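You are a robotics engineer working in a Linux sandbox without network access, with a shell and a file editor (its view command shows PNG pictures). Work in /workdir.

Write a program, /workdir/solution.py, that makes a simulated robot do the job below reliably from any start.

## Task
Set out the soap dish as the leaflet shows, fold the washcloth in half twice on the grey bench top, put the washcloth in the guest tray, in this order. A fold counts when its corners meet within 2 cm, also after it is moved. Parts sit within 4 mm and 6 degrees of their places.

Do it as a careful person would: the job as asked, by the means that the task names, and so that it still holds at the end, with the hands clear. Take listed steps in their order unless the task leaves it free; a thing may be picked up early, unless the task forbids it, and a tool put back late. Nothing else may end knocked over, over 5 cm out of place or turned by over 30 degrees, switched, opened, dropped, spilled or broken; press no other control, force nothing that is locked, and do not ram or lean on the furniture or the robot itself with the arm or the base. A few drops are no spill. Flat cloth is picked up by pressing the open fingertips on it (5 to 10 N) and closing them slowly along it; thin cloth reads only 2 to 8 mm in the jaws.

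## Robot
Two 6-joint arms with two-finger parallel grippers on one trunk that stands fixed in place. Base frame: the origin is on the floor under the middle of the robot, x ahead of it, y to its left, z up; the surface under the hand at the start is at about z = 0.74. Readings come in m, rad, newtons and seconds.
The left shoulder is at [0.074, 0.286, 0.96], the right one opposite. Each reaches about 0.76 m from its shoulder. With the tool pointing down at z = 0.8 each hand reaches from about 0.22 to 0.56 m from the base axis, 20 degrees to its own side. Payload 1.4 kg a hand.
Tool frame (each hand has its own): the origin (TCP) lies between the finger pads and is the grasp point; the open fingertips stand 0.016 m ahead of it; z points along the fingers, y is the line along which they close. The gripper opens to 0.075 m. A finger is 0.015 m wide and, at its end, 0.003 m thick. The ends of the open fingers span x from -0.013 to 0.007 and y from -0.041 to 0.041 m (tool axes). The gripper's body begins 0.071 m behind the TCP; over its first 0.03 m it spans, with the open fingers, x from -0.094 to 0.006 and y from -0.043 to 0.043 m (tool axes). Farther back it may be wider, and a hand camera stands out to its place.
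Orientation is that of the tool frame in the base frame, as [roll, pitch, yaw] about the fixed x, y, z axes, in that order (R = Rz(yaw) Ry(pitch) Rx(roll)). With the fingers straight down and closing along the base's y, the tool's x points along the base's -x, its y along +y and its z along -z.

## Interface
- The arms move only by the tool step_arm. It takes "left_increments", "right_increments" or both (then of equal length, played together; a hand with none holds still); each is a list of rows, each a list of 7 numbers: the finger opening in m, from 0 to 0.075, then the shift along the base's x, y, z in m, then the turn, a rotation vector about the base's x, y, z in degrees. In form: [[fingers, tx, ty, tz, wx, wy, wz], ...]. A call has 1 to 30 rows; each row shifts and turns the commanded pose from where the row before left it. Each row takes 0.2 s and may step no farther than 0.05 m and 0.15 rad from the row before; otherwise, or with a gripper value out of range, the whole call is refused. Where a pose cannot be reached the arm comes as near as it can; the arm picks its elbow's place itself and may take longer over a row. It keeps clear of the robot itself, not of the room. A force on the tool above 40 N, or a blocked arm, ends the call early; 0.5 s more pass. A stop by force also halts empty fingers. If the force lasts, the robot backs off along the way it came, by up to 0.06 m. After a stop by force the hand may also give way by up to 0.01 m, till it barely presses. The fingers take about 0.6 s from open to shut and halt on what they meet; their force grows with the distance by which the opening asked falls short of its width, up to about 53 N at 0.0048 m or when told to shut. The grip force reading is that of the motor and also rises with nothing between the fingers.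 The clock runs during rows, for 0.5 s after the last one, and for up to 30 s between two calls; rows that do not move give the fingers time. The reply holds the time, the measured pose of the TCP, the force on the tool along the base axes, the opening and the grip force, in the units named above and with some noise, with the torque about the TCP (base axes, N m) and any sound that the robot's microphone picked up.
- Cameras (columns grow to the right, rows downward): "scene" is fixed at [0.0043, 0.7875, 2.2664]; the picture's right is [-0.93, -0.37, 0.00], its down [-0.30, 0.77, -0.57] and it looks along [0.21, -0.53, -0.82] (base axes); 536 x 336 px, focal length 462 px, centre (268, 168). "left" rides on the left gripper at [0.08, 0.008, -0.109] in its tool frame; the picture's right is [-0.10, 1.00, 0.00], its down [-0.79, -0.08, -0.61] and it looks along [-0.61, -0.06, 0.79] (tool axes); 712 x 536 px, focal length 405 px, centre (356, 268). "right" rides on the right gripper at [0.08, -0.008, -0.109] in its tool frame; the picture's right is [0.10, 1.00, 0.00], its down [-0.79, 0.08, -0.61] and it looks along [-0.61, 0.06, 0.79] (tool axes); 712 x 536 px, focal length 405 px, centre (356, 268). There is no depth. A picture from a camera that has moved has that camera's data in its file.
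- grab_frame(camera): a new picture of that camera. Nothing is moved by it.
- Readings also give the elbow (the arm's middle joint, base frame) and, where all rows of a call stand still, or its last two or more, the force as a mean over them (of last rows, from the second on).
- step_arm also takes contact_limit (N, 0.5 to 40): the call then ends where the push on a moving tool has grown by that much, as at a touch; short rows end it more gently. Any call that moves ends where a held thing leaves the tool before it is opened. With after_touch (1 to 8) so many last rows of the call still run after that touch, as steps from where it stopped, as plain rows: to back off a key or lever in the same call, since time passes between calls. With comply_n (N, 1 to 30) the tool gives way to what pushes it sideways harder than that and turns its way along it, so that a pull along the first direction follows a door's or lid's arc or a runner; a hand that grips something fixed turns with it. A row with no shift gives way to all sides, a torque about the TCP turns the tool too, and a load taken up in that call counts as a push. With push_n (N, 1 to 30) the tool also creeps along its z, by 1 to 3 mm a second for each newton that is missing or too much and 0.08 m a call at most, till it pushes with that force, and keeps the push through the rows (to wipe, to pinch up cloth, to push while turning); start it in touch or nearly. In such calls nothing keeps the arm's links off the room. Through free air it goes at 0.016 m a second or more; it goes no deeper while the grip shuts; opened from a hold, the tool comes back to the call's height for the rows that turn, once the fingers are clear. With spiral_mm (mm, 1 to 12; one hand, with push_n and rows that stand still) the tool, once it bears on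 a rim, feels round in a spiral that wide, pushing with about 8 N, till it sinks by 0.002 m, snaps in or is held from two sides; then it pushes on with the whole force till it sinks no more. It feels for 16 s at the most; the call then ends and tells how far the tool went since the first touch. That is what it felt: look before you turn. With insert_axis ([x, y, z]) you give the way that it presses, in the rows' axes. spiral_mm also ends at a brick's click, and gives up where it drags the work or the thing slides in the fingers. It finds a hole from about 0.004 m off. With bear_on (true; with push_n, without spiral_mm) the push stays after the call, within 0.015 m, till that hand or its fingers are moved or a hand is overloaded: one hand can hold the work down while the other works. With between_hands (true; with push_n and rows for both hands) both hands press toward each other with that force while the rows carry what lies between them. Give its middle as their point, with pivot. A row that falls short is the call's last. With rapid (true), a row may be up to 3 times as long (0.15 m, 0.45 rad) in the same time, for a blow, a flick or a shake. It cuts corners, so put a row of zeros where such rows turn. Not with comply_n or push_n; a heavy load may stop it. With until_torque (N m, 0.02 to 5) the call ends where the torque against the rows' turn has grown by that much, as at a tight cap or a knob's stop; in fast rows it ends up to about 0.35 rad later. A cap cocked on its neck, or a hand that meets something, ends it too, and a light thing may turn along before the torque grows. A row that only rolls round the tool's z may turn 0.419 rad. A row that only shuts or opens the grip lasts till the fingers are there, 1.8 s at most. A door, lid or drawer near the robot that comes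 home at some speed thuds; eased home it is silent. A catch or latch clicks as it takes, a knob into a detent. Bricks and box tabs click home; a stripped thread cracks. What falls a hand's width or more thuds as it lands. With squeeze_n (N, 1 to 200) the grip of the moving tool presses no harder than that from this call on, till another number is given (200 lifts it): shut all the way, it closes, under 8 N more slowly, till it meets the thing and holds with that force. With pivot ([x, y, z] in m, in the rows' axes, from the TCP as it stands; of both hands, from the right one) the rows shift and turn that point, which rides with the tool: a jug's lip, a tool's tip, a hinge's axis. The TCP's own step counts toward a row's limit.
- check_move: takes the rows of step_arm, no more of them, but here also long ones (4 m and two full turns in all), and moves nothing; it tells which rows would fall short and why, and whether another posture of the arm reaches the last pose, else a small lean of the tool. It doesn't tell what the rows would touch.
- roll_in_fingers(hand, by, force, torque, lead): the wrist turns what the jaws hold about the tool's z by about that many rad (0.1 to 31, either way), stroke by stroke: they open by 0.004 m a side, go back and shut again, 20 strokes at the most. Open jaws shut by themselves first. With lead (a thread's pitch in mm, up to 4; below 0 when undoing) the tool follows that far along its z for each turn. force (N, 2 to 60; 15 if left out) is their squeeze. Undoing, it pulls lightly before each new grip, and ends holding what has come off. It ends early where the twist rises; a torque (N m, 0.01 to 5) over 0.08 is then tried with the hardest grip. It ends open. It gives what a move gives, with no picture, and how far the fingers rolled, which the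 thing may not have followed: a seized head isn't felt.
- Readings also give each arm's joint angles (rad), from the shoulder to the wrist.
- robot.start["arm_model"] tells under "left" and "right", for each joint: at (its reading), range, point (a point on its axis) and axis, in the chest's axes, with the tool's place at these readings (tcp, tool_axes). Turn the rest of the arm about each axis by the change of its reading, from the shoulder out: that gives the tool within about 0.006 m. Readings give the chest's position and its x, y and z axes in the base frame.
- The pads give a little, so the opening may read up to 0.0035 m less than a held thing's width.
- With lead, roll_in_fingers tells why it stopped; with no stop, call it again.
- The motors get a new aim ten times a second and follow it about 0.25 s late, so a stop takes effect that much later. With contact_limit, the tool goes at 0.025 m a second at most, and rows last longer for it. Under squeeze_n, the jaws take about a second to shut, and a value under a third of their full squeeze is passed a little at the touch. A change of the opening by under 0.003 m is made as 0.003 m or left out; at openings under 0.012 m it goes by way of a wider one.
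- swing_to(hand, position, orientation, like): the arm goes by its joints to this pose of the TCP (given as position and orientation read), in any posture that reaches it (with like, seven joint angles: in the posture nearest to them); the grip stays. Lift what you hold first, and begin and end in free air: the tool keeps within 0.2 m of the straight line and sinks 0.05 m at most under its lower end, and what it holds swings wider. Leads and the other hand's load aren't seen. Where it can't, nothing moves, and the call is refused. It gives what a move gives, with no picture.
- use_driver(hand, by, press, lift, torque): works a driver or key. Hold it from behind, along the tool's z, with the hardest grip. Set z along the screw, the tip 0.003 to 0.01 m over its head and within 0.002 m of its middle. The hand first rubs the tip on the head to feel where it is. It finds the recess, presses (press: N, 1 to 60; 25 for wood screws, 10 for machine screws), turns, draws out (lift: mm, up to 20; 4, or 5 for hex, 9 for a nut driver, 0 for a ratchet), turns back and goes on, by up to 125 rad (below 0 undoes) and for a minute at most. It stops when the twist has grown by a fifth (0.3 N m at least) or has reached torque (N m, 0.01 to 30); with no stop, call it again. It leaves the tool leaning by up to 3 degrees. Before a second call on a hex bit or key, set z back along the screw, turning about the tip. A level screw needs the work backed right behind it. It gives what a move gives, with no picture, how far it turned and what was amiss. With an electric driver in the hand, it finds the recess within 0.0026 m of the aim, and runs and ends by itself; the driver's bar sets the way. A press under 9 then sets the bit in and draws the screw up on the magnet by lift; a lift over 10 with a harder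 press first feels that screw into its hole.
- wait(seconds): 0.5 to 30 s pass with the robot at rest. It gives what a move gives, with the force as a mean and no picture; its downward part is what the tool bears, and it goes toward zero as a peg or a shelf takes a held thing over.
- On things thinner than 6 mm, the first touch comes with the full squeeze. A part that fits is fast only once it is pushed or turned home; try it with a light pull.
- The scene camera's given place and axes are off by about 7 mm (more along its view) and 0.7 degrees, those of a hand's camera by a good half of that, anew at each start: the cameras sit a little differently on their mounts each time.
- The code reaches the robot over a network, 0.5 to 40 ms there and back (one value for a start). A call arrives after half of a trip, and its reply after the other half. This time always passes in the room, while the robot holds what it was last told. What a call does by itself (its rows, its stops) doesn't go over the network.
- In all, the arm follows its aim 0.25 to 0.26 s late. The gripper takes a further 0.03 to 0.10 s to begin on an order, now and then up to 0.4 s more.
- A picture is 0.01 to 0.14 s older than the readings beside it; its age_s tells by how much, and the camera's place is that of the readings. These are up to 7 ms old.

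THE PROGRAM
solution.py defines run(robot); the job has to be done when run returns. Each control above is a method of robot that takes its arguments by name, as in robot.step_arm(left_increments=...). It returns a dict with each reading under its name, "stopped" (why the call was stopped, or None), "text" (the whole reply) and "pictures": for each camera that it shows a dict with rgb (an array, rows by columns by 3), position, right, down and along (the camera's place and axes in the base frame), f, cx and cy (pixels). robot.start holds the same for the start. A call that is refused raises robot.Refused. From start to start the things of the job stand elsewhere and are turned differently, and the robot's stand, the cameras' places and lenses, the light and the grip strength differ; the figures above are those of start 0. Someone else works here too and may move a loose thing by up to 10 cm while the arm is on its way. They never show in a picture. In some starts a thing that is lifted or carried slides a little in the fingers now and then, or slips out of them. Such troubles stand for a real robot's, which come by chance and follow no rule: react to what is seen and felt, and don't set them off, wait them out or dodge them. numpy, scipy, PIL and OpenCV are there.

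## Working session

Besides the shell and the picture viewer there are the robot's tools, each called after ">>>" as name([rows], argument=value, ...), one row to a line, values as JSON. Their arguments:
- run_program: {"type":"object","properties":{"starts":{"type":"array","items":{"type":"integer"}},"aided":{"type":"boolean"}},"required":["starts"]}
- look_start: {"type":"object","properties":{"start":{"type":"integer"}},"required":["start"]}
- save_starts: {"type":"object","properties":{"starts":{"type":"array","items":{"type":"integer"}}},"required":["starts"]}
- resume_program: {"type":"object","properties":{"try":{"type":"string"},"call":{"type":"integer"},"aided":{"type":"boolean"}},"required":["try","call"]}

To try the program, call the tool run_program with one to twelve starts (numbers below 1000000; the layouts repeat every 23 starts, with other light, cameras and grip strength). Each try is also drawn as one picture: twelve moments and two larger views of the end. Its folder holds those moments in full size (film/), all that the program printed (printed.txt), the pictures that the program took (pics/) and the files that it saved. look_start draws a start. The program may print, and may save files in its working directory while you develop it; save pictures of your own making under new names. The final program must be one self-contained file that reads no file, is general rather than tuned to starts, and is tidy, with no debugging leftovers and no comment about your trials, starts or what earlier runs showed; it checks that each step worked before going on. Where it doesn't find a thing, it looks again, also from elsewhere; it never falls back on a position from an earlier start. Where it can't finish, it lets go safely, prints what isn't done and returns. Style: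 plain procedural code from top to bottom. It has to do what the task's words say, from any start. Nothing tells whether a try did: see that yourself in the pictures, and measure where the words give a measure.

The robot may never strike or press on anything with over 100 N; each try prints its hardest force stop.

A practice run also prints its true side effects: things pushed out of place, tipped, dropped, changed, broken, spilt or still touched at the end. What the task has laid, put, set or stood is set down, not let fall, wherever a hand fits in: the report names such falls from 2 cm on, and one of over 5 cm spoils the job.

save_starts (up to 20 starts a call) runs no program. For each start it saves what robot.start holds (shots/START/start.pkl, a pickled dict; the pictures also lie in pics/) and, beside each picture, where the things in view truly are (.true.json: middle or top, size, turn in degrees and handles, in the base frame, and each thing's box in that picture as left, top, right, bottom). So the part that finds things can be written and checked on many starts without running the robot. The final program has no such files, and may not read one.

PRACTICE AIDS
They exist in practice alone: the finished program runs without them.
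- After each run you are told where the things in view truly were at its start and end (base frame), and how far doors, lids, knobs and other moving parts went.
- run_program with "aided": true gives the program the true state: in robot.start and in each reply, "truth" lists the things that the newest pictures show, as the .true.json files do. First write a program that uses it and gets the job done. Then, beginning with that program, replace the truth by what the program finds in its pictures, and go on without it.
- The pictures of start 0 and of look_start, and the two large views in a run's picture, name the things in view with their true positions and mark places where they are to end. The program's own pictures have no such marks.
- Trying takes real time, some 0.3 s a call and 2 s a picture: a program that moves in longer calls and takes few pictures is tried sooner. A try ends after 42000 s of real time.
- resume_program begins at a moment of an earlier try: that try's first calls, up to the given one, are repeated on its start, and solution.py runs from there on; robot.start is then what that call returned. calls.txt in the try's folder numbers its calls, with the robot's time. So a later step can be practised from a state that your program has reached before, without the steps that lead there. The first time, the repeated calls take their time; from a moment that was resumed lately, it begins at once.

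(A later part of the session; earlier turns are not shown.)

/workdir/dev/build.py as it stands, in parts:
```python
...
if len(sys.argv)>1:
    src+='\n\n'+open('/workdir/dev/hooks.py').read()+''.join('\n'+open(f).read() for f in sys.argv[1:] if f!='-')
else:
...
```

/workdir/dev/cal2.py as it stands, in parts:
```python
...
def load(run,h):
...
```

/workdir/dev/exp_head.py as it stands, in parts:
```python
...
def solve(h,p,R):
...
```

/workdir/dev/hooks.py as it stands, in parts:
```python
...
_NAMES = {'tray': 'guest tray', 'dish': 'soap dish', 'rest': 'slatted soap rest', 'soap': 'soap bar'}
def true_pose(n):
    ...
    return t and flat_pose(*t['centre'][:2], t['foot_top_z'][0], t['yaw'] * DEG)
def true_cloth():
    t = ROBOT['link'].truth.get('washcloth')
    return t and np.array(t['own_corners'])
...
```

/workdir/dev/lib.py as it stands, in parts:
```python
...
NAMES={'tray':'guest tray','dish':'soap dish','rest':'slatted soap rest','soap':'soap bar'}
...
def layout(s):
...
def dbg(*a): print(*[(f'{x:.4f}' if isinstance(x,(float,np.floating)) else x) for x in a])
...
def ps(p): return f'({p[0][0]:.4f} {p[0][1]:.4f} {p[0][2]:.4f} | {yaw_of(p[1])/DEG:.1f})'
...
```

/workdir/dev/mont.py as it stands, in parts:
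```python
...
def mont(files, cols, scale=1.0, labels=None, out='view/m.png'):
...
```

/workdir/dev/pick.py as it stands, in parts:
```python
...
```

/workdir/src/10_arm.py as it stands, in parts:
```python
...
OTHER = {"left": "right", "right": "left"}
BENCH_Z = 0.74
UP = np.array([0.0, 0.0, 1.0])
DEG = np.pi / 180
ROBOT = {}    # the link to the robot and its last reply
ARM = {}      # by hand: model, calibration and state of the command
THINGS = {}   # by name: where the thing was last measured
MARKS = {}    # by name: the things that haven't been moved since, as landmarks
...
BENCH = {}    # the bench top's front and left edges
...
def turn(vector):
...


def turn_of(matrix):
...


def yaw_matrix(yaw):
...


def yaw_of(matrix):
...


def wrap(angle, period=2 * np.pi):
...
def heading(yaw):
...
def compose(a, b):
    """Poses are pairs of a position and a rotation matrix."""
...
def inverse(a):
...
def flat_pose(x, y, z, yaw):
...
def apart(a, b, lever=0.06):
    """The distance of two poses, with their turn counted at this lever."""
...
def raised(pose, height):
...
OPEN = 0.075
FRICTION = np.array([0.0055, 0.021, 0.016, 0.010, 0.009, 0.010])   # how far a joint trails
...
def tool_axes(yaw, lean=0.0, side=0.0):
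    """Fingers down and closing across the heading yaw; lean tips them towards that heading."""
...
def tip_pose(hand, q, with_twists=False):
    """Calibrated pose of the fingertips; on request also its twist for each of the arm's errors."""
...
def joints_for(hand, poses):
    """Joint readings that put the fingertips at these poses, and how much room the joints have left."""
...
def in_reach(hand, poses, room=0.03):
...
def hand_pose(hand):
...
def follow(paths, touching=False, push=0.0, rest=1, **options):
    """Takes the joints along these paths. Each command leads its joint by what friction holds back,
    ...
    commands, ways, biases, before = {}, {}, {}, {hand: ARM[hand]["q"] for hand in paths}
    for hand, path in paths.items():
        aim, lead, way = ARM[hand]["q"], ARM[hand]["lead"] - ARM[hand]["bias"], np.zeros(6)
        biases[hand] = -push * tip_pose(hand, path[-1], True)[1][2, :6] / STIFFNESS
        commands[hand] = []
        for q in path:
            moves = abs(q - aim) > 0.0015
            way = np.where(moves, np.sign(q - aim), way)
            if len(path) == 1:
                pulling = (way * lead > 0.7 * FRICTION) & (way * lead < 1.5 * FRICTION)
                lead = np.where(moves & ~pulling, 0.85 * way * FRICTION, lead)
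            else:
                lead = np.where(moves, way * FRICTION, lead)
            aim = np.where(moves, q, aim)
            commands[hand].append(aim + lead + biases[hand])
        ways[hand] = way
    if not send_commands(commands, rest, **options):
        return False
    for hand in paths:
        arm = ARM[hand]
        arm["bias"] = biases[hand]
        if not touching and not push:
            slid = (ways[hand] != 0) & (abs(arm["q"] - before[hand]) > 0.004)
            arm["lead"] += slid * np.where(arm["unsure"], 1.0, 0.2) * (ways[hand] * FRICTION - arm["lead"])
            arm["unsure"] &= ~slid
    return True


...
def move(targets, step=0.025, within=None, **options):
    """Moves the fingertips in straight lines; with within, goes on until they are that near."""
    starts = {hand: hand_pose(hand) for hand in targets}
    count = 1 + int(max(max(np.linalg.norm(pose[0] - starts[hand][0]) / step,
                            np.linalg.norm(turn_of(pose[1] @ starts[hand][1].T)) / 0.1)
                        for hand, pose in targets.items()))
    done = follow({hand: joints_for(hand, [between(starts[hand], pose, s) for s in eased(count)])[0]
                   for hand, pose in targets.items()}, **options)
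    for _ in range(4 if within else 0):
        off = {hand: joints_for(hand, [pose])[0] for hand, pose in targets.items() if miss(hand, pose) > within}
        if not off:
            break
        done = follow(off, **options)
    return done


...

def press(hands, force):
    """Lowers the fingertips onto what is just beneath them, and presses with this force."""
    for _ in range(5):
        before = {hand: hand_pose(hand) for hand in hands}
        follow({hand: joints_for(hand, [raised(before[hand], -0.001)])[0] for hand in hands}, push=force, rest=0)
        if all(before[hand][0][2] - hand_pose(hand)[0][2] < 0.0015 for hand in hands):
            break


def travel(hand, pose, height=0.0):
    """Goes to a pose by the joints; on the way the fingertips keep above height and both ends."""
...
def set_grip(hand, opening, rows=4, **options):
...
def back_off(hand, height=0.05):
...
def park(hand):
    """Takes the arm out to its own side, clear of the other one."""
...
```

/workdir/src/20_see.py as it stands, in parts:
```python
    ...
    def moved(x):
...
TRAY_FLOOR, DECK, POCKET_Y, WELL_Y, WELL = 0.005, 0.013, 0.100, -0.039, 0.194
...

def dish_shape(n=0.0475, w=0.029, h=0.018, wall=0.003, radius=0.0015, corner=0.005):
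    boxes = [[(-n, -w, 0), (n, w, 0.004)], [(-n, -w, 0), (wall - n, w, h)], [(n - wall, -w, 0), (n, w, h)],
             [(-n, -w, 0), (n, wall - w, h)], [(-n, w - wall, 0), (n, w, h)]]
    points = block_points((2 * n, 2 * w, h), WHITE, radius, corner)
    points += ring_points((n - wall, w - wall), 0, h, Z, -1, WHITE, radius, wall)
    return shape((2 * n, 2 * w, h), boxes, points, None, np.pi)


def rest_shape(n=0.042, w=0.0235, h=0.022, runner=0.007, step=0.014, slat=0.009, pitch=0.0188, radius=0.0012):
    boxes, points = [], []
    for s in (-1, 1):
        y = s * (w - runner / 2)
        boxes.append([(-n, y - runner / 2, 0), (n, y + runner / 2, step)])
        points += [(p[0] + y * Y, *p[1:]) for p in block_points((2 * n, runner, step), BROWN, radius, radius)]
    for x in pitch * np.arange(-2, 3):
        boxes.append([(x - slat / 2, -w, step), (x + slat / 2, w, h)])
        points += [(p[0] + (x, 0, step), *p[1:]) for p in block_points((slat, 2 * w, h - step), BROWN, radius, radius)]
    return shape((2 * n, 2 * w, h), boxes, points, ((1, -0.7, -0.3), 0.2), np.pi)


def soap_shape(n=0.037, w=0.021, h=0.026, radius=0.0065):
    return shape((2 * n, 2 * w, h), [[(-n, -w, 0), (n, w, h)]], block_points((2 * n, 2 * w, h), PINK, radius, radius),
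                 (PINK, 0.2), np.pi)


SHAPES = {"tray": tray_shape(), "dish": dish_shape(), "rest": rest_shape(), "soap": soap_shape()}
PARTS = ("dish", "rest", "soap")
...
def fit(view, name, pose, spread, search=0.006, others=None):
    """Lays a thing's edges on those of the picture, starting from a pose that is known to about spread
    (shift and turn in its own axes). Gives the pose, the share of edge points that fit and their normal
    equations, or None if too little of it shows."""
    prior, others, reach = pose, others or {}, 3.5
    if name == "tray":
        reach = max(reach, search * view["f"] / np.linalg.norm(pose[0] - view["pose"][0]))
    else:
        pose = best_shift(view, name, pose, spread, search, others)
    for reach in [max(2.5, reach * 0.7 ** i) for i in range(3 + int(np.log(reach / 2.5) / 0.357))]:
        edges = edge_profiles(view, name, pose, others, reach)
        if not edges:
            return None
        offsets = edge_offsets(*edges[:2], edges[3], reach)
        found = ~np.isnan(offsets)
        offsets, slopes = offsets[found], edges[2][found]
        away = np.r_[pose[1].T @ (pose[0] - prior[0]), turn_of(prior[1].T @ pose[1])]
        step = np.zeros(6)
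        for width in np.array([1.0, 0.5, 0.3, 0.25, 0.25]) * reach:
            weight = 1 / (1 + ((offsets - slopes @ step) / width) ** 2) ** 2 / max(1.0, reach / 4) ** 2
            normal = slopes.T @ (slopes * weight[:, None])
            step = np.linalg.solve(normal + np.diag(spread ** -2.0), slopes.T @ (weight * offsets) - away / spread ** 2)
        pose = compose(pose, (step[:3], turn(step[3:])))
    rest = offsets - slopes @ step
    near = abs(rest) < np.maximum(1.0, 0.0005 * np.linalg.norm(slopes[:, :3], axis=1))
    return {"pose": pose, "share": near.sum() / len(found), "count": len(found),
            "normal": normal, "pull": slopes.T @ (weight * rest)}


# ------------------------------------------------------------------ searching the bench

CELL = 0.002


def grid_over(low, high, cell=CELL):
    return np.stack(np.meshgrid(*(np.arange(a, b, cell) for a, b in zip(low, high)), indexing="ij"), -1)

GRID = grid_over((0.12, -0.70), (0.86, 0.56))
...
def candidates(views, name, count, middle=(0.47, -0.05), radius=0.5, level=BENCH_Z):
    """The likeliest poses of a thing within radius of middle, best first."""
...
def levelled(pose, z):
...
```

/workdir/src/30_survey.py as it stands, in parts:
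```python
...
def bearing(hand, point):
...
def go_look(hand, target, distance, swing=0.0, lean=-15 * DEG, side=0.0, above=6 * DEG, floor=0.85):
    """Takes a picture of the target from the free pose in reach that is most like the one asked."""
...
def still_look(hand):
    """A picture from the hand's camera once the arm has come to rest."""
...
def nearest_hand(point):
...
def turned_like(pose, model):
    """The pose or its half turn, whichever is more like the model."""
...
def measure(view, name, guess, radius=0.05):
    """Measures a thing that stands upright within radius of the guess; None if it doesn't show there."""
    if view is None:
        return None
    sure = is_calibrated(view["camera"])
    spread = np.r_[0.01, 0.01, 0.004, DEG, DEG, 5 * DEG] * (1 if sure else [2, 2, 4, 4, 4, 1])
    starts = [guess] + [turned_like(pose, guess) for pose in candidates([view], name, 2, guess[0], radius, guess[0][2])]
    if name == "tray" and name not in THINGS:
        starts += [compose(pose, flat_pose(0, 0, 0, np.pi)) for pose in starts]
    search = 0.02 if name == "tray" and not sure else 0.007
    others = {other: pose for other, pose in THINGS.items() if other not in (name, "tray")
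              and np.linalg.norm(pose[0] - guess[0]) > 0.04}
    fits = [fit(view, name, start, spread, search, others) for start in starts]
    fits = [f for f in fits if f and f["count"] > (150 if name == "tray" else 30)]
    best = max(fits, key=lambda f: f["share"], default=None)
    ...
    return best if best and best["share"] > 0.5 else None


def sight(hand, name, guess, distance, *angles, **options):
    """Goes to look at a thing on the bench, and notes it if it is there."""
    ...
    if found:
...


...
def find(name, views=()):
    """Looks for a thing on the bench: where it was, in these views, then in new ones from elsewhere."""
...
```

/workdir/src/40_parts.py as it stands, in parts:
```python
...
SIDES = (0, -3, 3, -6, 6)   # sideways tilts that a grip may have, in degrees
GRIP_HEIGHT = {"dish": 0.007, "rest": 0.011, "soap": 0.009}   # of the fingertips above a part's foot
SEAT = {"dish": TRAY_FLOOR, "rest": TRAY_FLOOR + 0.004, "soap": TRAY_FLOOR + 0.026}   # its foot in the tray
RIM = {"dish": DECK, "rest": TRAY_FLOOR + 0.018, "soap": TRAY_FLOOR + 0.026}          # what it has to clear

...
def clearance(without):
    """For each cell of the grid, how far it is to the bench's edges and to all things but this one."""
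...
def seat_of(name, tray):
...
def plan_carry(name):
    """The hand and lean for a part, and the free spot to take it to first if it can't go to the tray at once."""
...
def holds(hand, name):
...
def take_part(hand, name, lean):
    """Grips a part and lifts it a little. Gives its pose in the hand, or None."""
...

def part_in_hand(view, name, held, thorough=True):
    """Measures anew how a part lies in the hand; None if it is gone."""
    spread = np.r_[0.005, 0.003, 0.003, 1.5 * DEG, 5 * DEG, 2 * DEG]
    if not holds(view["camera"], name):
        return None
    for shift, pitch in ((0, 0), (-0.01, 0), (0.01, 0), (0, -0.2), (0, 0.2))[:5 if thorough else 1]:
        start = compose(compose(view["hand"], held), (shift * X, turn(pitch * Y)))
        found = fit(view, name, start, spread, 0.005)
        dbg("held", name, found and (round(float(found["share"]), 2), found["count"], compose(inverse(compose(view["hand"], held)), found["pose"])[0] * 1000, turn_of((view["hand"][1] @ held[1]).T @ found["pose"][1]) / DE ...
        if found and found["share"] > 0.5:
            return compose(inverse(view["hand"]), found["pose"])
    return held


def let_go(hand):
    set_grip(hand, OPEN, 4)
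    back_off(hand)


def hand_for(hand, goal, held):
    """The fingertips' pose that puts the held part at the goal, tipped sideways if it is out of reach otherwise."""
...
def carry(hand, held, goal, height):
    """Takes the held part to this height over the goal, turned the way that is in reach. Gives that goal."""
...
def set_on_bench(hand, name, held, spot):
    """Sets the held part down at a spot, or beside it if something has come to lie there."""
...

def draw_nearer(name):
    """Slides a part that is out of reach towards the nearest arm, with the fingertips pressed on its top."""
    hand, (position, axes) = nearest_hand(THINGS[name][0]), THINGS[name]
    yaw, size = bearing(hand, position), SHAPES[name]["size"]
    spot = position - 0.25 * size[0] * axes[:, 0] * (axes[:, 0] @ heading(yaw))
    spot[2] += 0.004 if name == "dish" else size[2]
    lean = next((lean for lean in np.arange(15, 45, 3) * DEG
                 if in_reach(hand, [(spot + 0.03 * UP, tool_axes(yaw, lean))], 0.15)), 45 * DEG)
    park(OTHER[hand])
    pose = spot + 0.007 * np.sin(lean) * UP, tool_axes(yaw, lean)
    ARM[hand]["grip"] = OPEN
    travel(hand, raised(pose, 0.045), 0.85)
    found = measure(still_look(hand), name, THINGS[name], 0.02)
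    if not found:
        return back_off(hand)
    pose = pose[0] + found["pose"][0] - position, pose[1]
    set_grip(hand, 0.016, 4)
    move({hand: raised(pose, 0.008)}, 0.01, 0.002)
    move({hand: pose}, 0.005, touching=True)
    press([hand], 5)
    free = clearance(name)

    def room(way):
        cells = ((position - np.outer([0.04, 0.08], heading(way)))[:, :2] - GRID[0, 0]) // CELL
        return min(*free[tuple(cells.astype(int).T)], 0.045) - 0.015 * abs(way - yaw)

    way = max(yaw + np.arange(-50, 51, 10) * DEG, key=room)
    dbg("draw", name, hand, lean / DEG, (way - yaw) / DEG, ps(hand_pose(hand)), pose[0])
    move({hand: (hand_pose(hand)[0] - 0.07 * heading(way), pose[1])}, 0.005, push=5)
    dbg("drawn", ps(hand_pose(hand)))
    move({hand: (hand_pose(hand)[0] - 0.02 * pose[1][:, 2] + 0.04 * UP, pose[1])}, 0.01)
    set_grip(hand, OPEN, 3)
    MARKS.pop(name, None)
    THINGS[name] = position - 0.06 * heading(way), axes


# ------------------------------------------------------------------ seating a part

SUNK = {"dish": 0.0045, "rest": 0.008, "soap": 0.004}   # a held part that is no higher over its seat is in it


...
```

```bash
cd /workdir && python3 - <<'E'
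import re
def sub(path, old, new):
    s = open(path).read(); assert s.count(old) == 1, (path, old[:60], s.count(old)); open(path, 'w').write(s.replace(old, new))
def cut(path, start, end, new):
    s = open(path).read(); i = s.index(start); j = s.index(end, i) if end else len(s); open(path, 'w').write(s[:i] + new + s[j:])
A = 'src/10_arm.py'
sub(A, '''            if len(path) == 1:
                pulling = (way * lead > 0.7 * FRICTION) & (way * lead < 1.5 * FRICTION)
                lead = np.where(moves & ~pulling, 0.85 * way * FRICTION, lead)
            else:
                lead = np.where(moves, way * FRICTION, lead)
''', '''            pull = np.clip(way * lead, 0.85 * FRICTION, 2.5 * FRICTION) if len(path) == 1 else FRICTION
            lead = np.where(moves, way * pull, lead)
''')
sub(A, '''            slid = (ways[hand] != 0) & (abs(arm["q"] - before[hand]) > 0.004)
            arm["lead"] += slid * np.where(arm["unsure"], 1.0, 0.2) * (ways[hand] * FRICTION - arm["lead"])
            arm["unsure"] &= ~slid
''', '''            gone = abs(arm["q"] - before[hand]) * (ways[hand] != 0)
            trust = (gone > 0.004) * np.where(arm["unsure"], 1.0, np.where(gone > 0.1, 0.6, 0.2))
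            arm["lead"] += trust * (ways[hand] * FRICTION - arm["lead"])
            arm["unsure"] &= trust == 0
''')
cut(A, '''    for _ in range(4 if within else 0):''', '''def press(hands, force):''', '''    for hand, pose in targets.items() if within else ():
        settle(hand, pose, within)
    return done


def miss(hand, pose):
    return apart(hand_pose(hand), pose)


def nudge(hand, point, shift, yaw=0.0):
    """Shifts a point that rides with the hand by a little, and turns it. The wrist sticks least, so it does
    the work; the shoulder joins in only to change the height."""
    pose, twists = tip_pose(hand, ARM[hand]["q"], True)
    speeds = np.r_[twists[:3, :6] + np.cross(twists[3:, :6].T, point - pose[0]).T, twists[5:, :6]]
    aims, joints = ([0, 1, 2, 3], [1, 3, 4, 5]) if shift[2] else ([0, 1, 3], [3, 4, 5])
    q, (low, high) = ARM[hand]["q"].copy(), ARM[hand]["range"].T
    q[joints] += np.linalg.solve(speeds[np.ix_(aims, joints)], np.r_[shift, yaw][aims])
    if (q < low - 0.005).any() or (q > high + 0.005).any():
        q = joints_for(hand, [(pose[0] + shift, yaw_matrix(yaw) @ pose[1])])[0][0]
    return follow({hand: [np.clip(q, low, high)]})


def settle(hand, pose, within):
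    """Makes up for what the fingertips still miss of a pose near by, till they are about this near to it."""
    for slack in within * np.array([1, 1, 1, 1.3, 1.7, 2.5]):
        now = hand_pose(hand)
        shift, twist = pose[0] - now[0], turn_of(pose[1] @ now[1].T)
        if np.linalg.norm(shift) > 0.016 or np.linalg.norm(twist[:2]) > 25 * slack:
            follow({hand: joints_for(hand, [pose])[0]})
        elif np.linalg.norm([*shift, 0.04 * twist[2]]) > slack:
            nudge(hand, now[0], shift * [1, 1, abs(shift[2]) > 0.7 * slack], twist[2])
        else:
            break


''')
S = 'src/20_see.py'
sub(S, 'h=0.018, wall=0.003, radius=0.0015, corner=0.005', 'h=0.0185, wall=0.0028, radius=0.001, corner=0.004')
sub(S, 'runner=0.007, step=0.014, slat=0.009, pitch=0.0188, radius=0.0012', 'runner=0.0078, step=0.014, slat=0.0092, pitch=0.01875, radius=0.0008')
sub(S, 'n=0.037, w=0.021, h=0.026', 'n=0.0372, w=0.0218, h=0.026')
sub(S, '''"normal": normal, "pull": slopes.T @ (weight * rest)}
''', '''"normal": normal, "pull": slopes.T @ (weight * rest)}


def best_fit(view, name, starts, spread, search, others, share, count):
    """The best of the fits from these starts, if it has at least this share of at least so many points."""
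    fits = [fit(view, name, start, spread, search, others) for start in starts]
    dbg("fits", name, view["camera"], [f and (round(float(f["share"]), 2), f["count"]) for f in fits])
    return max((f for f in fits if f and f["share"] > share and f["count"] > count),
               key=lambda f: f["share"], default=None)
''')
V = 'src/30_survey.py'
cut(V, '''    fits = [fit(view, name, start, spread, search, others) for start in starts]''', '''def sight(hand''', '''    return best_fit(view, name, starts, spread, search, others, 0.42 if name == "rest" else 0.5, 150 if name == "tray" else 30)


''')
P = 'src/40_parts.py'
sub(P, '"dish": 0.007, "rest": 0.011', '"dish": 0.008, "rest": 0.011')
sub(P, '"rest": TRAY_FLOOR + 0.018, "soap"', '"rest": TRAY_FLOOR + 0.0185, "soap"')
cut(P, '''def part_in_hand(''', '''def let_go(''', '''def part_in_hand(view, name, held, thorough=True):
    """Measures anew how a part lies in the hand; None if it is gone."""
    if not holds(view["camera"], name):
        return None
    part, spread = compose(view["hand"], held), np.r_[0.005, 0.003, 0.003, 1.5 * DEG, 5 * DEG, 2 * DEG]
    slips = ((0, 0), (-0.01, 0), (0.01, 0), (0, -0.2), (0, 0.2))
    for count, share in ((1, 0.6), (5, 0.42))[thorough:]:
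        starts = [compose(part, (shift * X, turn(pitch * Y))) for shift, pitch in slips[:count]]
        found = best_fit(view, name, starts, spread, 0.005, {}, share, 15)
        if found:
            dbg("held", name, compose(inverse(part), found["pose"])[0] * 1000, turn_of(part[1].T @ found["pose"][1]) / DEG)
            return compose(inverse(view["hand"]), found["pose"])
    return held


''')
cut(P, '''def draw_nearer(''', None, '''def draw_nearer(name):
    """Slides a part that is out of reach towards the nearest arm, with the shut fingertips pressed on it."""
    hand, (position, axes) = nearest_hand(THINGS[name][0]), THINGS[name]
    yaw, size = bearing(hand, position), SHAPES[name]["size"]
    spot = position - 0.2 * size[0] * axes[:, 0] * (axes[:, 0] @ heading(yaw))
    spot[2] += 0.007 if name == "dish" else size[2] + 0.003
    lengthwise = tool_axes(yaw + wrap(yaw_of(axes) - yaw, np.pi))
    poses = [(spot, turn(np.cross(heading(yaw), UP) * tilt) @ lengthwise) for tilt in np.arange(15, 46, 3) * DEG]
    pose = next((pose for pose in poses if in_reach(hand, [pose, raised(pose, 0.02)], 0.15)), poses[-1])
    park(OTHER[hand])
    ARM[hand]["grip"] = OPEN
    travel(hand, (pose[0] - 0.045 * pose[1][:, 2] + 0.02 * UP, pose[1]), 0.85)
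    found = measure(still_look(hand), name, THINGS[name], 0.02)
    if not found:
        return back_off(hand)
    pose = pose[0] + found["pose"][0] - position, pose[1]
    set_grip(hand, 0.0, 4, squeeze_n=25)
    move({hand: raised(pose, 0.008)}, 0.01, 0.003)
    move({hand: pose}, 0.005, touching=True)
    press([hand], 4)
    free = clearance(name)

    def room(way):
        cells = ((position - np.outer([0.04, 0.08], heading(way)))[:, :2] - GRID[0, 0]) // CELL
        return min(*free[tuple(cells.astype(int).T)], 0.045) - 0.015 * abs(way - yaw)

    way = max(yaw + np.arange(-50, 51, 10) * DEG, key=room)
    dbg("draw", name, hand, (way - yaw) / DEG, ps(hand_pose(hand)), pose[0], pose[1][:, 2])
    move({hand: (hand_pose(hand)[0] - 0.07 * heading(way), pose[1])}, 0.005, push=4)
    dbg("drawn", ps(hand_pose(hand)))
    move({hand: (hand_pose(hand)[0] - 0.02 * pose[1][:, 2] + 0.04 * UP, pose[1])}, 0.01)
    set_grip(hand, OPEN, 3)
    MARKS.pop(name, None)
    THINGS[name] = position - 0.06 * heading(way), axes


# ------------------------------------------------------------------ seating a part

LEVEL = np.eye(3)
ASKEW = {}   # by name: how a seated part lies off its place, in the tray's axes


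def around(name, tray, part=None):
    """The tray and the parts that come before this one, in their places; also this one, if its pose is given."""
    things = {"tray": tray} | {other: seat_of(other, tray) for other in PARTS[:PARTS.index(name)]}
    return things | {name: part} if part else things


def without(things, name):
    return {other: pose for other, pose in things.items() if other != name}


def tray_in_view(view, things, anew):
    """The tray's pose as a close picture shows it; with anew it is searched for, as it may have been moved."""
    tray, spread = things["tray"], np.r_[0.003, 0.003, 0.002, 0.5 * DEG, 0.5 * DEG, 0.7 * DEG] * (2 if anew else 0.5)
    starts = [tray]
    if anew:
        starts += [turned_like(pose, tray) for pose in candidates([view], "tray", 1, tray[0], 0.12)]
        starts += [compose(tray, (shift, LEVEL)) for shift in (0.012 * Y, -0.012 * Y, 0.008 * X, -0.008 * X)]
    found = best_fit(view, "tray", starts, spread, 0.007 if anew else 0.0025, without(things, "tray"), 0.5, 40)
    dbg("tray in view", found and (compose(inverse(tray), found["pose"])[0] * 1000, turn_of(tray[1].T @ found["pose"][1]) / DEG))
    return found and found["pose"]


def tray_by_dish(view, things, anew):
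    """The tray's pose as the dish in its pocket shows it."""
    spread = np.r_[0.003, 0.003, 0.002, 0.5 * DEG, 0.5 * DEG, 0.7 * DEG] * (1.5 if anew else 0.5)
    found = best_fit(view, "dish", [things["dish"]], spread, 0.005 if anew else 0.003, without(things, "dish"), 0.55, 22)
    dbg("dish in view", found and (compose(inverse(things["dish"]), found["pose"])[0] * 1000, turn_of(things["dish"][1].T @ found["pose"][1]) / DEG))
    return found and compose(found["pose"], inverse(flat_pose(0, POCKET_Y, SEAT["dish"], 0)))


def look_at_seat(hand, name, job, anew=False):
    """Measures the held part and its seat in one picture and notes them in job; False if one of them is gone."""
    view = still_look(hand)
    job["held"] = part_in_hand(view, name, job["held"], anew)
    if not job["held"]:
        return False
    part, seen = compose(view["hand"], job["held"]), None
    if anew or name == "dish":
        seen = tray_in_view(view, around(name, job["tray"], part), anew)
    if name != "dish":
        seen = tray_by_dish(view, around(name, seen or job["tray"], part), anew) or seen
    job["tray"] = seen or job["tray"]
    seat = seat_of(name, job["tray"])
    if name == "soap":
        seat = compose(seat, (ASKEW["rest"][:3] * [0.6, 0.6, 0], yaw_matrix(0.6 * ASKEW["rest"][5])))
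    job.update(part=part, seat=turned_like(seat, part))
    job["lies"] = compose(inverse(job["seat"]), part)
    dbg("lies", name, job["lies"][0] * 1000, turn_of(job["lies"][1]) / DEG, true_lie(name))
    return bool(seen) or not anew


def hand_over_seat(hand, job, lie):
    """The fingertips' pose that gives the held part this pose in its seat's frame."""
    goal = compose(job["seat"], lie)
    return hand_for(hand, goal, job["held"]) or compose(goal, inverse(job["held"]))


def hover(hand, name, job, lie):
    move({hand: hand_over_seat(hand, job, lie)}, 0.008, 0.0015)
    return look_at_seat(hand, name, job)


def line_up(hand, name, job, lie, within):
    """Nudges the held part, at its present height, till the pictures show it over this place."""
    for _ in range(4):
        shift = job["seat"][1] @ (lie[0] - job["lies"][0]) * [1, 1, 0]
        yaw = wrap(yaw_of(lie[1]) - yaw_of(job["lies"][1]))
        astray = np.linalg.norm([*shift, 0.04 * yaw])
        if astray < within:
            break
        if astray > 0.006:
            move({hand: (hand_pose(hand)[0] + shift, yaw_matrix(yaw) @ hand_pose(hand)[1])}, 0.008, 0.0015)
        else:
            nudge(hand, job["part"][0], shift, yaw)
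        if not look_at_seat(hand, name, job):
            return False
    return True


def sink(hand, name, job, heights):
    """Lowers the held part straight down, by way of these heights over its seat, and looks where it has got to."""
    start, height = hand_pose(hand), job["lies"][0][2]
    for lower in heights:
        settle(hand, raised(start, lower - height), 0.0011)
    return look_at_seat(hand, name, job)


def lower_dish(hand, job):
    """Dips a corner of the dish into the pocket and slides it against both walls. Let go, it then drops in."""
    def dipped(corner, height):
        axes, low = turn([-8 * DEG * corner[1], 5 * DEG * corner[0], 0]), corner * SHAPES["dish"]["size"] / 2
        return low - axes @ low - 0.0045 * corner + height * UP, axes

    def ease(corner):
        pose = compose(compose(job["seat"], dipped(corner, 0.005)), inverse(job["held"]))
        return min(joints_for(hand, [pose])[1][0], 0.1) - max(np.arccos(-pose[1][2, 2]) - 25 * DEG, 0) / 4

    corner = max((x * X + y * Y for x in (1, -1) for y in (1, -1)), key=ease)
    over, inside = dipped(corner, 0.012), dipped(corner, 0.0015)
    dbg("corner", corner, ease(corner), over[0] * 1000)
    for _ in range(3):
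        if not (hover(hand, "dish", job, over) and line_up(hand, "dish", job, over, 0.0015)
                and sink(hand, "dish", job, [inside[0][2]])):
            return
        low = compose(job["lies"], (corner * SHAPES["dish"]["size"] / 2, LEVEL))[0]
        dbg("low corner", low * 1000)
        if low[2] < 0.0045:
            way = corner * (SHAPES["dish"]["size"] / 2 + 0.004) - low * [1, 1, 0]
            nudge(hand, job["part"][0], job["seat"][1] @ way * [1, 1, 0])
            dbg("pushed", look_at_seat(hand, "dish", job))
            return


def lower_rest(hand, job):
    """Lowers the rest till it is well inside the dish, with the fingertips still above the rim."""
    depth, aim = RIM["rest"] - SEAT["rest"], 0.0
    for _ in range(4):
        over = aim * X + (depth + 0.003) * UP, LEVEL
        if not (hover(hand, "rest", job, over) and line_up(hand, "rest", job, over, 0.001)):
            return
        before = job["held"]
        if not sink(hand, "rest", job, [depth, 0.0065]):
            return
        risen = (before[1].T @ job["held"][1])[2, 0]   # its front end, if the rim has tipped it in the fingers
        if abs(risen) > 0.07:
            aim -= 0.002 * np.sign(risen)
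        elif job["lies"][0][2] < depth - 0.004:
            line_up(hand, "rest", job, (0 * X, LEVEL), 0.0013)
            return


def lower_soap(hand, job):
    over = 0.005 * UP, LEVEL
    if hover(hand, "soap", job, over) and line_up(hand, "soap", job, over, 0.0015) and sink(hand, "soap", job, [0.0015]):
        line_up(hand, "soap", job, over, 0.0011)


def set_in_tray(hand, name, held):
    """Takes the held part to its seat, lines it up in pictures that show both, lowers it and lets go."""
    job, depth = {"held": held}, RIM[name] - SEAT[name]
    for last in (False, True):
        job["tray"] = THINGS["tray"]
        carry(hand, job["held"], seat_of(name, job["tray"]), depth + 0.035)
        if look_at_seat(hand, name, job, True) or not job["held"] or last:
            break
        back_off(hand)
        find_tray_with(OTHER[hand])
    if job["held"] and hover(hand, name, job, ((depth + 0.016) * UP, LEVEL)):
        {"dish": lower_dish, "rest": lower_rest, "soap": lower_soap}[name](hand, job)
    let_go(hand)
    if job["held"]:
        THINGS[name] = job["seat"]
        note_tray(job["tray"])
    return bool(job["held"])


def note_tray(pose):
    """The tray slides easily; once it has, it is a new landmark."""
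    if apart(pose, THINGS["tray"], 0.1) > 0.005:
        MARKS.pop("tray", None)
        THINGS["tray"] = levelled(pose, BENCH_Z)


def find_tray_with(hand):
    """Looks for the tray near its last place, with the hand that holds nothing."""
    guess = THINGS["tray"]
    for distance in (0.42, 0.36):
        found = measure(go_look(hand, guess[0], distance, lean=-20 * DEG, floor=0.88), "tray", guess, 0.14)
        if found:
            guess = found["pose"]
    note_tray(guess)
    park(hand)


def fits_at_seat(view, name):
    """Fits a part as if it sat in its seat, on the rim, and with each end or side on the rim.
    For each of these: the share of its edges that fit, and its shift and turn from the seat."""
    tray = tray_in_view(view, around(name, THINGS["tray"], seat_of(name, THINGS["tray"])), True)
    if tray:
        note_tray(tray)
    if tray and name != "dish":
        tray = tray_by_dish(view, around(name, tray, seat_of(name, tray)), True)
    if not tray:
        return None
    seat, rise, size = seat_of(name, tray), RIM[name] - SEAT[name], SHAPES[name]["size"]
    lies = [(0 * UP, LEVEL), (rise * UP, LEVEL)]
    lies += [(0.004 * way + rise / 2 * UP, turn(np.cross(way, UP) * rise / abs(way @ size))) for way in (X, -X, Y, -Y)]
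    spread = np.r_[0.003, 0.003, 0.002, 1.5 * DEG, 1.5 * DEG, 3 * DEG]
    fits = [fit(view, name, compose(seat, lie), spread, 0.005, around(name, tray)) for lie in lies]
    if not all(fits):
        return None
    lies = [compose(inverse(seat), found["pose"]) for found in fits]
    return np.array([np.r_[found["share"], lie[0], turn_of(lie[1])] for found, lie in zip(fits, lies)])


def is_seated(name):
    """Looks from two sides whether a part sits in its place, and notes where it is; None if it doesn't show there."""
    tables = []
    for swing in (15 * DEG, -30 * DEG, 50 * DEG):
        view = go_look("right", seat_of(name, THINGS["tray"])[0], 0.2, swing, -20 * DEG, above=10 * DEG, floor=0.83)
        table = fits_at_seat(view, name) if view else None
        tables += [] if table is None else [table]
        if len(tables) == 2:
            break
    if not tables:
        return None
    table = np.mean(tables, axis=0)
    best = table[np.argmax(table[:, 0] + 0.03 * (np.arange(len(table)) == 0))]
    dbg("seated", name, len(tables), table[:, 0].round(2), best[1:4] * 1000, best[4:] / DEG, true_lie(name))
    if best[0] < (0.2 if name == "rest" else 0.35):
        return None
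    ASKEW[name] = best[1:]
    THINGS[name] = compose(seat_of(name, THINGS["tray"]), (best[1:4], turn(best[4:])))
    astray = best[1:3] - (0.5 * ASKEW["rest"][:2] if name == "soap" else 0)
    return bool(np.linalg.norm(astray) < (0.0024 if name == "soap" else 0.0032) and best[3] < 0.0035
                and np.linalg.norm(best[4:6]) < 3.2 * DEG and abs(best[6]) < 4 * DEG)


def bring_to_tray(name):
    """Takes a part from where it is to its seat, by way of a nearer spot if need be."""
    for _ in range(7):
        plan = plan_carry(name)
        if plan:
            hand, lean, spot = plan
            held = take_part(hand, name, lean)
            if held and spot and set_on_bench(hand, name, held, spot):
                continue
            if held and not spot and set_in_tray(hand, name, held):
                return True
        else:
            draw_nearer(name)
        if not find(name):
            break
    return False


def set_out(name):
    """Sets a part in its place, and sets it anew while the pictures show it askew."""
    for _ in range(4):
        if not bring_to_tray(name):
            break
        seated = is_seated(name)
        if seated is None and name != "dish" and is_seated("dish") is False and set_out("dish"):
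            seated = is_seated(name)
        if seated:
            return True
        if seated is None and not find(name):
            break
    return False
''')
E
cat >> dev/lib.py <<'E'
def true_lie(n): return ''
E
python3 - <<'E'
p='/workdir/dev/hooks.py'; s=open(p).read()
s=s.replace('''def true_cloth():''','''def true_lie(n):
    p, t = true_pose(n), true_pose('tray')
    if not p or not t: return ''
    tr = ROBOT['link'].truth[_NAMES[n]]; o = compose(inverse(seat_of(n, t)), p)
    return f"TRUE {(o[0] * 1000).round(1)} yaw {wrap(yaw_of(o[1]), np.pi) / DEG:.1f} tilt {tr['tilt']}"
def true_cloth():''')
open(p,'w').write(s)
E
cat > dev/t23.py <<'E'
from lib import *
import lib,time
lib.dbg=lambda *a:None
C=pickle.load(open('/tmp/cases.pkl','rb'))+[('rest',)+c for c in pickle.load(open('/tmp/restcases.pkl','rb'))]
seen=set()
for name,run,n,v,arm in C:
    if (name,run,n) in seen: continue
    seen.add((name,run,n))
    ARM.update(arm); THINGS.update(v['things']); T=v['true']; BENCH.update(v['bench']); t0=time.time()
    o=compose(inverse(seat_of(name,T['tray'])),T[name]); od=compose(inverse(seat_of('dish',T['tray'])),T['dish'])[0]
    t=fits_at_seat(v,name)
    s=f"{name} {run[4:]} {n} true {(o[0]*1000).round()} {v['truth'][NAMES[name]]['tilt']} d{od[2]*1000:.0f} |"
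    if t is None: print(s,None); continue
    b=t[np.argmax(t[:,0]+0.03*(np.arange(6)==0))]
    print(s,t[:,0].round(2),(b[1:4]*1000).round(),(b[4:]/DEG).round(),f'{time.time()-t0:.1f}s')
E
cd dev && python3 t23.py | sed -E 's/ +/ /g; s/\. / /g; s/\.\]/]/g' | sort
```

```text
dish start0 177 true [-1 -0 0] 0 d0 | [0.91 0.42 0.67 0.79 0.52 0.7 ] [-0 -0 -1] [ 0 -0 -0] 0.7s
dish start1 158 true [ 0 -1 0] 0 d0 | [0.78 0.77 0.79 0.61 0.55 0.7 ] [ 1 -1 1] [ 0 -0 0] 0.6s
dish start13 166 true [ 1 -1 0] 0 d0 | [0.85 0.84 0.68 0.71 0.46 0.59] [ 2 -1 0] [-0 1 0] 0.6s
dish start14 149 true [1 1 0] 0 d0 | [0.83 0.88 0.75 0.85 0.51 0.79] [0 1 1] [1 0 0] 0.6s
dish start15 139 true [-0 -0 0] 0 d0 | [0.9 0.88 0.85 0.82 0.5 0.69] [0 0 0] [ 0 -0 -0] 0.6s
dish start17 190 true [-1 -1 0] 0 d0 | [0.92 0.86 0.74 0.82 0.55 0.61] [-1 -1 0] [-0 0 0] 0.6s
dish start2 210 true [-2 -1 0] 0 d0 | [0.92 0.41 0.77 0.85 0.54 0.55] [-1 -0 -1] [-0 0 0] 0.6s
dish start20 202 true [-1 1 0] 0 d0 | [0.89 0.86 0.82 0.82 0.72 0.76] [-1 0 0] [ 0 0 -0] 0.7s
dish start22 268 true [-1 1 0] 0 d0 | [0.7 0.86 0.66 0.7 0.62 0.73] [-1 1 1] [ 1 0 -0] 0.6s
dish start4 217 true [-1 9 0] 9 d0 | [0.33 0.35 0.35 0.35 0.86 0.4 ] [-0 11 5] [ 9 0 -1] 0.7s
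dish start4 220 true [-1 9 0] 9 d0 | [0.19 0.24 0.22 0.22 0.87 0.43] [ 0 11 5] [10 0 -1] 0.6s
dish start4 223 true [-1 9 0] 9 d0 | [0.23 0.26 0.26 0.27 0.82 0.36] [-1 10 4] [ 9 -0 -1] 0.6s
dish start6 160 true [-0 0 0] 0 d0 | [0.89 0.82 0.58 0.61 0.57 0.7 ] [-1 0 1] [ 0 -0 0] 0.6s
dish start8 147 true [1 0 0] 0 d0 | [0.86 0.89 0.8 0.81 0.68 0.79] [0 0 1] [ 1 1 -0] 0.6s
rest start0 227 true [ 2 -1 0] 0 d0 | [0.43 0.24 0.3 0.36 0.28 0.37] [ 1 -1 -1] [ 0 -0 -0] 0.7s
rest start0 274 true [-1 -1 0] 0 d0 | [0.42 0.18 0.27 0.37 0.26 0.33] [-1 0 -1] [-0 0 0] 0.7s
rest start1 240 true [ 0 -2 0] 0 d0 | [0.53 0.2 0.3 0.37 0.28 0.27] [ 1 -1 -1] [-0 1 1] 0.7s
rest start1 251 true [1 1 0] 0 d0 | [0.61 0.19 0.3 0.41 0.31 0.35] [ 1 -1 -2] [0 0 0] 0.7s
rest start13 211 true [2 1 0] 5 d0 | None
rest start13 324 true [ 23 -22 62] 11 d60 | None
rest start13 327 true [17 10 65] 14 d63 | None
rest start13 330 true [ 7 -18 66] 14 d64 | None
rest start14 214 true [1 1 0] 0 d0 | [0.5 0.27 0.45 0.47 0.32 0.3 ] [ 1 1 -0] [0 0 0] 0.8s
rest start14 257 true [-1 2 0] 0 d0 | [0.39 0.22 0.39 0.41 0.25 0.32] [-1 1 -1] [-0 -0 -0] 0.7s
rest start15 230 true [2 0 0] 10 d0 | [0.45 0.4 0.41 0.29 0.27 0.29] [ 2 -0 2] [-1 -0 -0] 0.7s
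rest start17 379 true [ 1 -3 0] 0 d0 | [0.68 0.2 0.3 0.48 0.36 0.19] [ 1 -2 -1] [-0 0 0] 0.7s
rest start2 234 true [-8 12 4] 8 d0 | None
rest start20 170 true [-1 2 0] 5 d0 | [0.56 0.31 0.32 0.49 0.39 0.39] [ 1 1 -1] [-0 1 -1] 0.7s
rest start20 280 true [-3 0 0] 0 d0 | [0.53 0.4 0.38 0.49 0.34 0.34] [-2 0 0] [ 0 -0 -0] 0.8s
rest start22 348 true [-2 1 0] 0 d0 | [0.55 0.2 0.39 0.36 0.38 0.22] [-0 0 -0] [ 0 0 -0] 0.7s
rest start22 450 true [-3 12 0] 6 d0 | None
rest start6 235 true [3 1 0] 10 d0 | [0.24 0.29 0.52 0.26 0.23 0.16] [3 1 8] [ 0 -10 1] 0.7s
rest start8 216 true [-1 1 1] 8 d0 | None
rest start8 290 true [-3 2 0] 0 d0 | [0.43 0.33 0.41 0.54 0.25 0.37] [-4 2 4] [-0 10 -0] 0.8s
soap start0 374 true [-1 -2 0] 0 d0 | [0.6 0.6 0.62 0.65 0.58 0.69] [-1 -2 0] [-0 -0 0] 0.6s
soap start0 377 true [-1 -2 0] 0 d0 | [0.6 0.6 0.65 0.56 0.6 0.58] [-0 -2 -1] [-0 -0 0] 0.6s
soap start1 315 true [-2 -1 0] 0 d0 | [0.71 0.71 0.67 0.81 0.77 0.73] [-2 -1 0] [ 0 -0 1] 0.6s
soap start13 487 true [10 2 -4] 17 d0 | None
soap start13 490 true [10 2 -4] 17 d0 | [0.31 0.31 0.38 0.21 0.25 0.27] [ 9 -1 -1] [0 0 1] 0.6s
soap start13 493 true [10 2 -4] 17 d0 | None
soap start14 284 true [2 1 0] 0 d0 | [0.67 0.67 0.65 0.69 0.6 0.69] [1 2 1] [-0 0 1] 0.6s
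soap start15 372 true [-5 5 0] 0 d0 | [0.92 0.92 0.54 0.94 0.9 0.38] [-5 5 1] [-0 -0 -2] 0.6s
soap start15 375 true [-5 5 0] 0 d0 | [0.81 0.81 0.63 0.81 0.9 0.35] [-4 5 1] [ 0 -1 -1] 0.6s
soap start15 378 true [-5 5 0] 0 d0 | [0.81 0.81 0.6 0.79 0.9 0.48] [-5 5 1] [ 0 -0 -1] 0.6s
soap start17 481 true [-1 0 0] 0 d0 | [0.75 0.75 0.71 0.71 0.62 0.77] [-1 -0 -0] [-1 -0 0] 0.6s
soap start2 625 true [ 0 -2 -22] 37 d0 | [0.35 0.35 0.21 0.29 0.17 0.48] [ 1 -9 -1] [0 0 0] 0.6s
soap start2 629 true [ 0 -2 -22] 37 d0 | [0.4 0.4 0.44 0.29 0.15 0.42] [ 5 -5 0] [0 0 0] 0.6s
soap start2 632 true [ 0 -2 -22] 37 d0 | [0.19 0.19 0.31 0.13 0.21 0.35] [-0 -8 -1] [ 0 -1 4] 0.6s
soap start20 365 true [-1 -0 0] 0 d0 | [0.48 0.48 0.62 0.63 0.67 0.6 ] [ 0 0 -1] [-0 0 1] 0.6s
soap start22 517 true [ 0 2 -1] 6 d0 | None
soap start22 520 true [ 0 2 -1] 6 d0 | None
soap start22 524 true [ 0 2 -1] 6 d0 | None
soap start8 394 true [-3 5 0] 0 d0 | [0.87 0.87 0.92 0.94 0.88 0.56] [-2 4 1] [-0 -0 0] 0.6s
soap start8 397 true [-3 5 0] 0 d0 | [0.83 0.83 0.89 0.8 0.91 0.42] [-2 3 -1] [-0 0 -0] 0.6s
soap start8 400 true [-3 5 0] 0 d0 | [0.79 0.79 0.79 0.79 0.77 0.31] [-1 4 -0] [ 0 -0 0] 0.6s
```

```bash
cd /workdir && cat > dev/ed.py <<'E'
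def sub(path, old, new):
    path = '/workdir/' + path; s = open(path).read(); assert s.count(old) == 1, (path, old[:60], s.count(old)); open(path, 'w').write(s.replace(old, new))
def cut(path, start, end, new):
    path = '/workdir/' + path; s = open(path).read(); i = s.index(start); j = s.index(end, i) if end else len(s); open(path, 'w').write(s[:i] + new + s[j:])
A, S, V, P, C = 'src/10_arm.py', 'src/20_see.py', 'src/30_survey.py', 'src/40_parts.py', 'src/50_cloth.py'
E
cd dev && python3 - <<'E'
from ed import *
sub(P, '''    if tray:
        note_tray(tray)
    if tray and name != "dish":
        tray = tray_by_dish(view, around(name, tray, seat_of(name, tray)), True)
    if not tray:
        return None
''', '''    if not tray:
        return None
    note_tray(tray)
    if name != "dish":
        tray = tray_by_dish(view, around(name, tray, seat_of(name, tray)), True) or tray
''')
sub(P, '''    if best[0] < (0.2 if name == "rest" else 0.35):''', '''    if best[0] < {"dish": 0.5, "rest": 0.3, "soap": 0.42}[name]:''')
sub(P, '''        if seated is None and name != "dish" and is_seated("dish") is False and set_out("dish"):''', '''        if not seated and name != "dish" and is_seated("dish") is False and set_out("dish"):''')
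E
python3 t23.py | sed -E 's/ +/ /g; s/\. / /g; s/\.\]/]/g' | sort | grep -E "rest start(13|2 |22|8)|soap start(22|13)"; python3 pick.py 4 0.5 016_start13:211 016_start8:216,290 016_start15:230
```

```text
rest start13 211 true [2 1 0] 5 d0 | [0.44 0.21 0.59 0.2 0.26 0.24] [3 1 7] [ 0 -9 -0] 1.0s
rest start13 324 true [ 23 -22 62] 11 d60 | [0.05 0.05 0.05 0.08 0.09 0.03] [ 1 -1 6] [18 -1 6] 1.0s
rest start13 327 true [17 10 65] 14 d63 | [0.08 0.16 0.15 0.12 0.09 0.07] [-2 -5 15] [-0 -1 -1] 1.0s
rest start13 330 true [ 7 -18 66] 14 d64 | [0.09 0.09 0.06 0.1 0.06 0.09] [-3 -4 -1] [ 0 0 -1] 1.0s
rest start2 234 true [-8 12 4] 8 d0 | [0.14 0.31 0.08 0.06 0.11 0.1 ] [-7 -3 14] [-1 0 -4] 1.0s
rest start22 348 true [-2 1 0] 0 d0 | [0.55 0.2 0.39 0.36 0.38 0.22] [-0 0 -0] [ 0 0 -0] 1.0s
rest start22 450 true [-3 12 0] 6 d0 | [0.36 0.09 0.16 0.19 0.21 0.16] [-2 3 1] [ 0 -0 -0] 0.8s
rest start8 216 true [-1 1 1] 8 d0 | [0.38 0.23 0.34 0.32 0.37 0.4 ] [-1 1 1] [ 1 -0 0] 1.0s
rest start8 290 true [-3 2 0] 0 d0 | [0.43 0.33 0.41 0.54 0.25 0.37] [-4 2 4] [-0 10 -0] 0.9s
soap start13 487 true [10 2 -4] 17 d0 | [0.04 0.04 0.13 0.08 0.06 0.5 ] [ 4 -8 -3] [ 0 -0 1] 1.0s
soap start13 490 true [10 2 -4] 17 d0 | [0.31 0.31 0.38 0.21 0.25 0.27] [ 9 -1 -1] [0 0 1] 0.9s
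soap start13 493 true [10 2 -4] 17 d0 | None
soap start22 517 true [ 0 2 -1] 6 d0 | [0.63 0.63 0.62 0.63 0.52 0.25] [-1 3 1] [ 0 -0 1] 0.7s
soap start22 520 true [ 0 2 -1] 6 d0 | [0.76 0.76 0.78 0.76 0.76 0.65] [1 2 2] [-0 -0 1] 0.7s
soap start22 524 true [ 0 2 -1] 6 d0 | [0.81 0.81 0.65 0.67 0.79 0.42] [0 3 3] [ 1 -0 1] 0.7s
```

View /workdir/view/m.png

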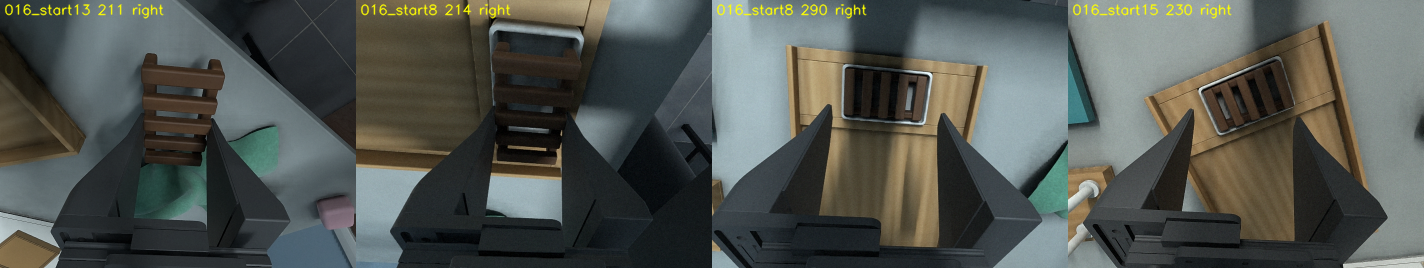

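```bash
cd /workdir/dev && python3 - <<'E'
from lib import *
names=set()
for s in range(23):
    T,all_=layout(s); names|={t['name'] for t in all_}
    t=T['tray']; ya=yaw_of(t[1]); w=compose(t,flat_pose(0,WELL_Y,0,0)); b=w[0][:2]-[0.06,-0.3]
    e=[(w[0]+sg*0.103*t[1][:,0])[:2].round(2).tolist() for sg in (1,-1)]
    print(s,'yaw',round(ya/DEG),'well',w[0][:2].round(2),'r',round(float(np.linalg.norm(b)),2),'walls',e,'edge',round(float(t[0][1]+abs(t[1][1,:2])@[0.103,0.142]),2),end=' | ')
    if s%2: print()
print(names)
mont([cv2.imread(f'/workdir/shots/{s}/pics/000_scene.png')[40:300,120:460] for s in (0,2,3,5,9,12,17,22)],4,1.15,[str(s) for s in (0,2,3,5,9,12,17,22)],'/workdir/view/m.png')
E
```

```text
0 yaw -57 well [ 0.45 -0.32] r 0.39 walls [[0.51, -0.4], [0.4, -0.23]] edge -0.13 | 1 yaw 90 well [ 0.54 -0.36] r 0.49 walls [[0.54, -0.26], [0.54, -0.47]] edge -0.26 | 
2 yaw -116 well [ 0.49 -0.26] r 0.43 walls [[0.44, -0.36], [0.53, -0.17]] edge -0.13 | 3 yaw -164 well [ 0.45 -0.28] r 0.39 walls [[0.35, -0.31], [0.55, -0.25]] edge -0.15 | 
4 yaw 78 well [ 0.54 -0.3 ] r 0.48 walls [[0.56, -0.2], [0.52, -0.4]] edge -0.16 | 5 yaw 78 well [ 0.52 -0.18] r 0.48 walls [[0.54, -0.08], [0.5, -0.28]] edge -0.04 | 
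6 yaw -175 well [ 0.5  -0.23] r 0.45 walls [[0.4, -0.24], [0.6, -0.22]] edge -0.12 | 7 yaw 85 well [ 0.43 -0.23] r 0.38 walls [[0.44, -0.12], [0.43, -0.33]] edge -0.11 | 
8 yaw 91 well [ 0.44 -0.29] r 0.38 walls [[0.44, -0.19], [0.44, -0.39]] edge -0.19 | 9 yaw -30 well [ 0.45 -0.22] r 0.4 walls [[0.54, -0.27], [0.36, -0.17]] edge -0.01 | 
10 yaw 75 well [ 0.55 -0.33] r 0.49 walls [[0.58, -0.23], [0.53, -0.43]] edge -0.18 | 11 yaw -3 well [ 0.53 -0.38] r 0.48 walls [[0.63, -0.38], [0.43, -0.37]] edge -0.19 | 
12 yaw -13 well [ 0.46 -0.27] r 0.4 walls [[0.56, -0.29], [0.36, -0.24]] edge -0.07 | 13 yaw -129 well [ 0.42 -0.33] r 0.36 walls [[0.35, -0.41], [0.48, -0.25]] edge -0.18 | 
14 yaw 107 well [ 0.54 -0.26] r 0.48 walls [[0.51, -0.17], [0.57, -0.36]] edge -0.13 | 15 yaw 106 well [ 0.55 -0.33] r 0.49 walls [[0.52, -0.23], [0.57, -0.42]] edge -0.2 | 
16 yaw 176 well [ 0.4  -0.17] r 0.37 walls [[0.3, -0.16], [0.51, -0.18]] edge -0.06 | 17 yaw -91 well [ 0.45 -0.37] r 0.4 walls [[0.45, -0.47], [0.45, -0.27]] edge -0.26 | 
18 yaw 148 well [ 0.56 -0.26] r 0.5 walls [[0.47, -0.21], [0.65, -0.32]] edge -0.12 | 19 yaw -77 well [ 0.41 -0.28] r 0.35 walls [[0.43, -0.38], [0.38, -0.18]] edge -0.14 | 
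20 yaw 97 well [ 0.5  -0.26] r 0.44 walls [[0.49, -0.15], [0.51, -0.36]] edge -0.14 | 21 yaw -13 well [ 0.48 -0.27] r 0.42 walls [[0.58, -0.29], [0.38, -0.25]] edge -0.07 | 
22 yaw 94 well [ 0.56 -0.19] r 0.52 walls [[0.56, -0.09], [0.57, -0.29]] edge -0.08 | {'guest tray', 'soap bar', 'grey bench top', 'washcloth', 'guest tray leaflet', 'soap dish', 'slatted soap rest', 'long peg block', 'long peg'}
```

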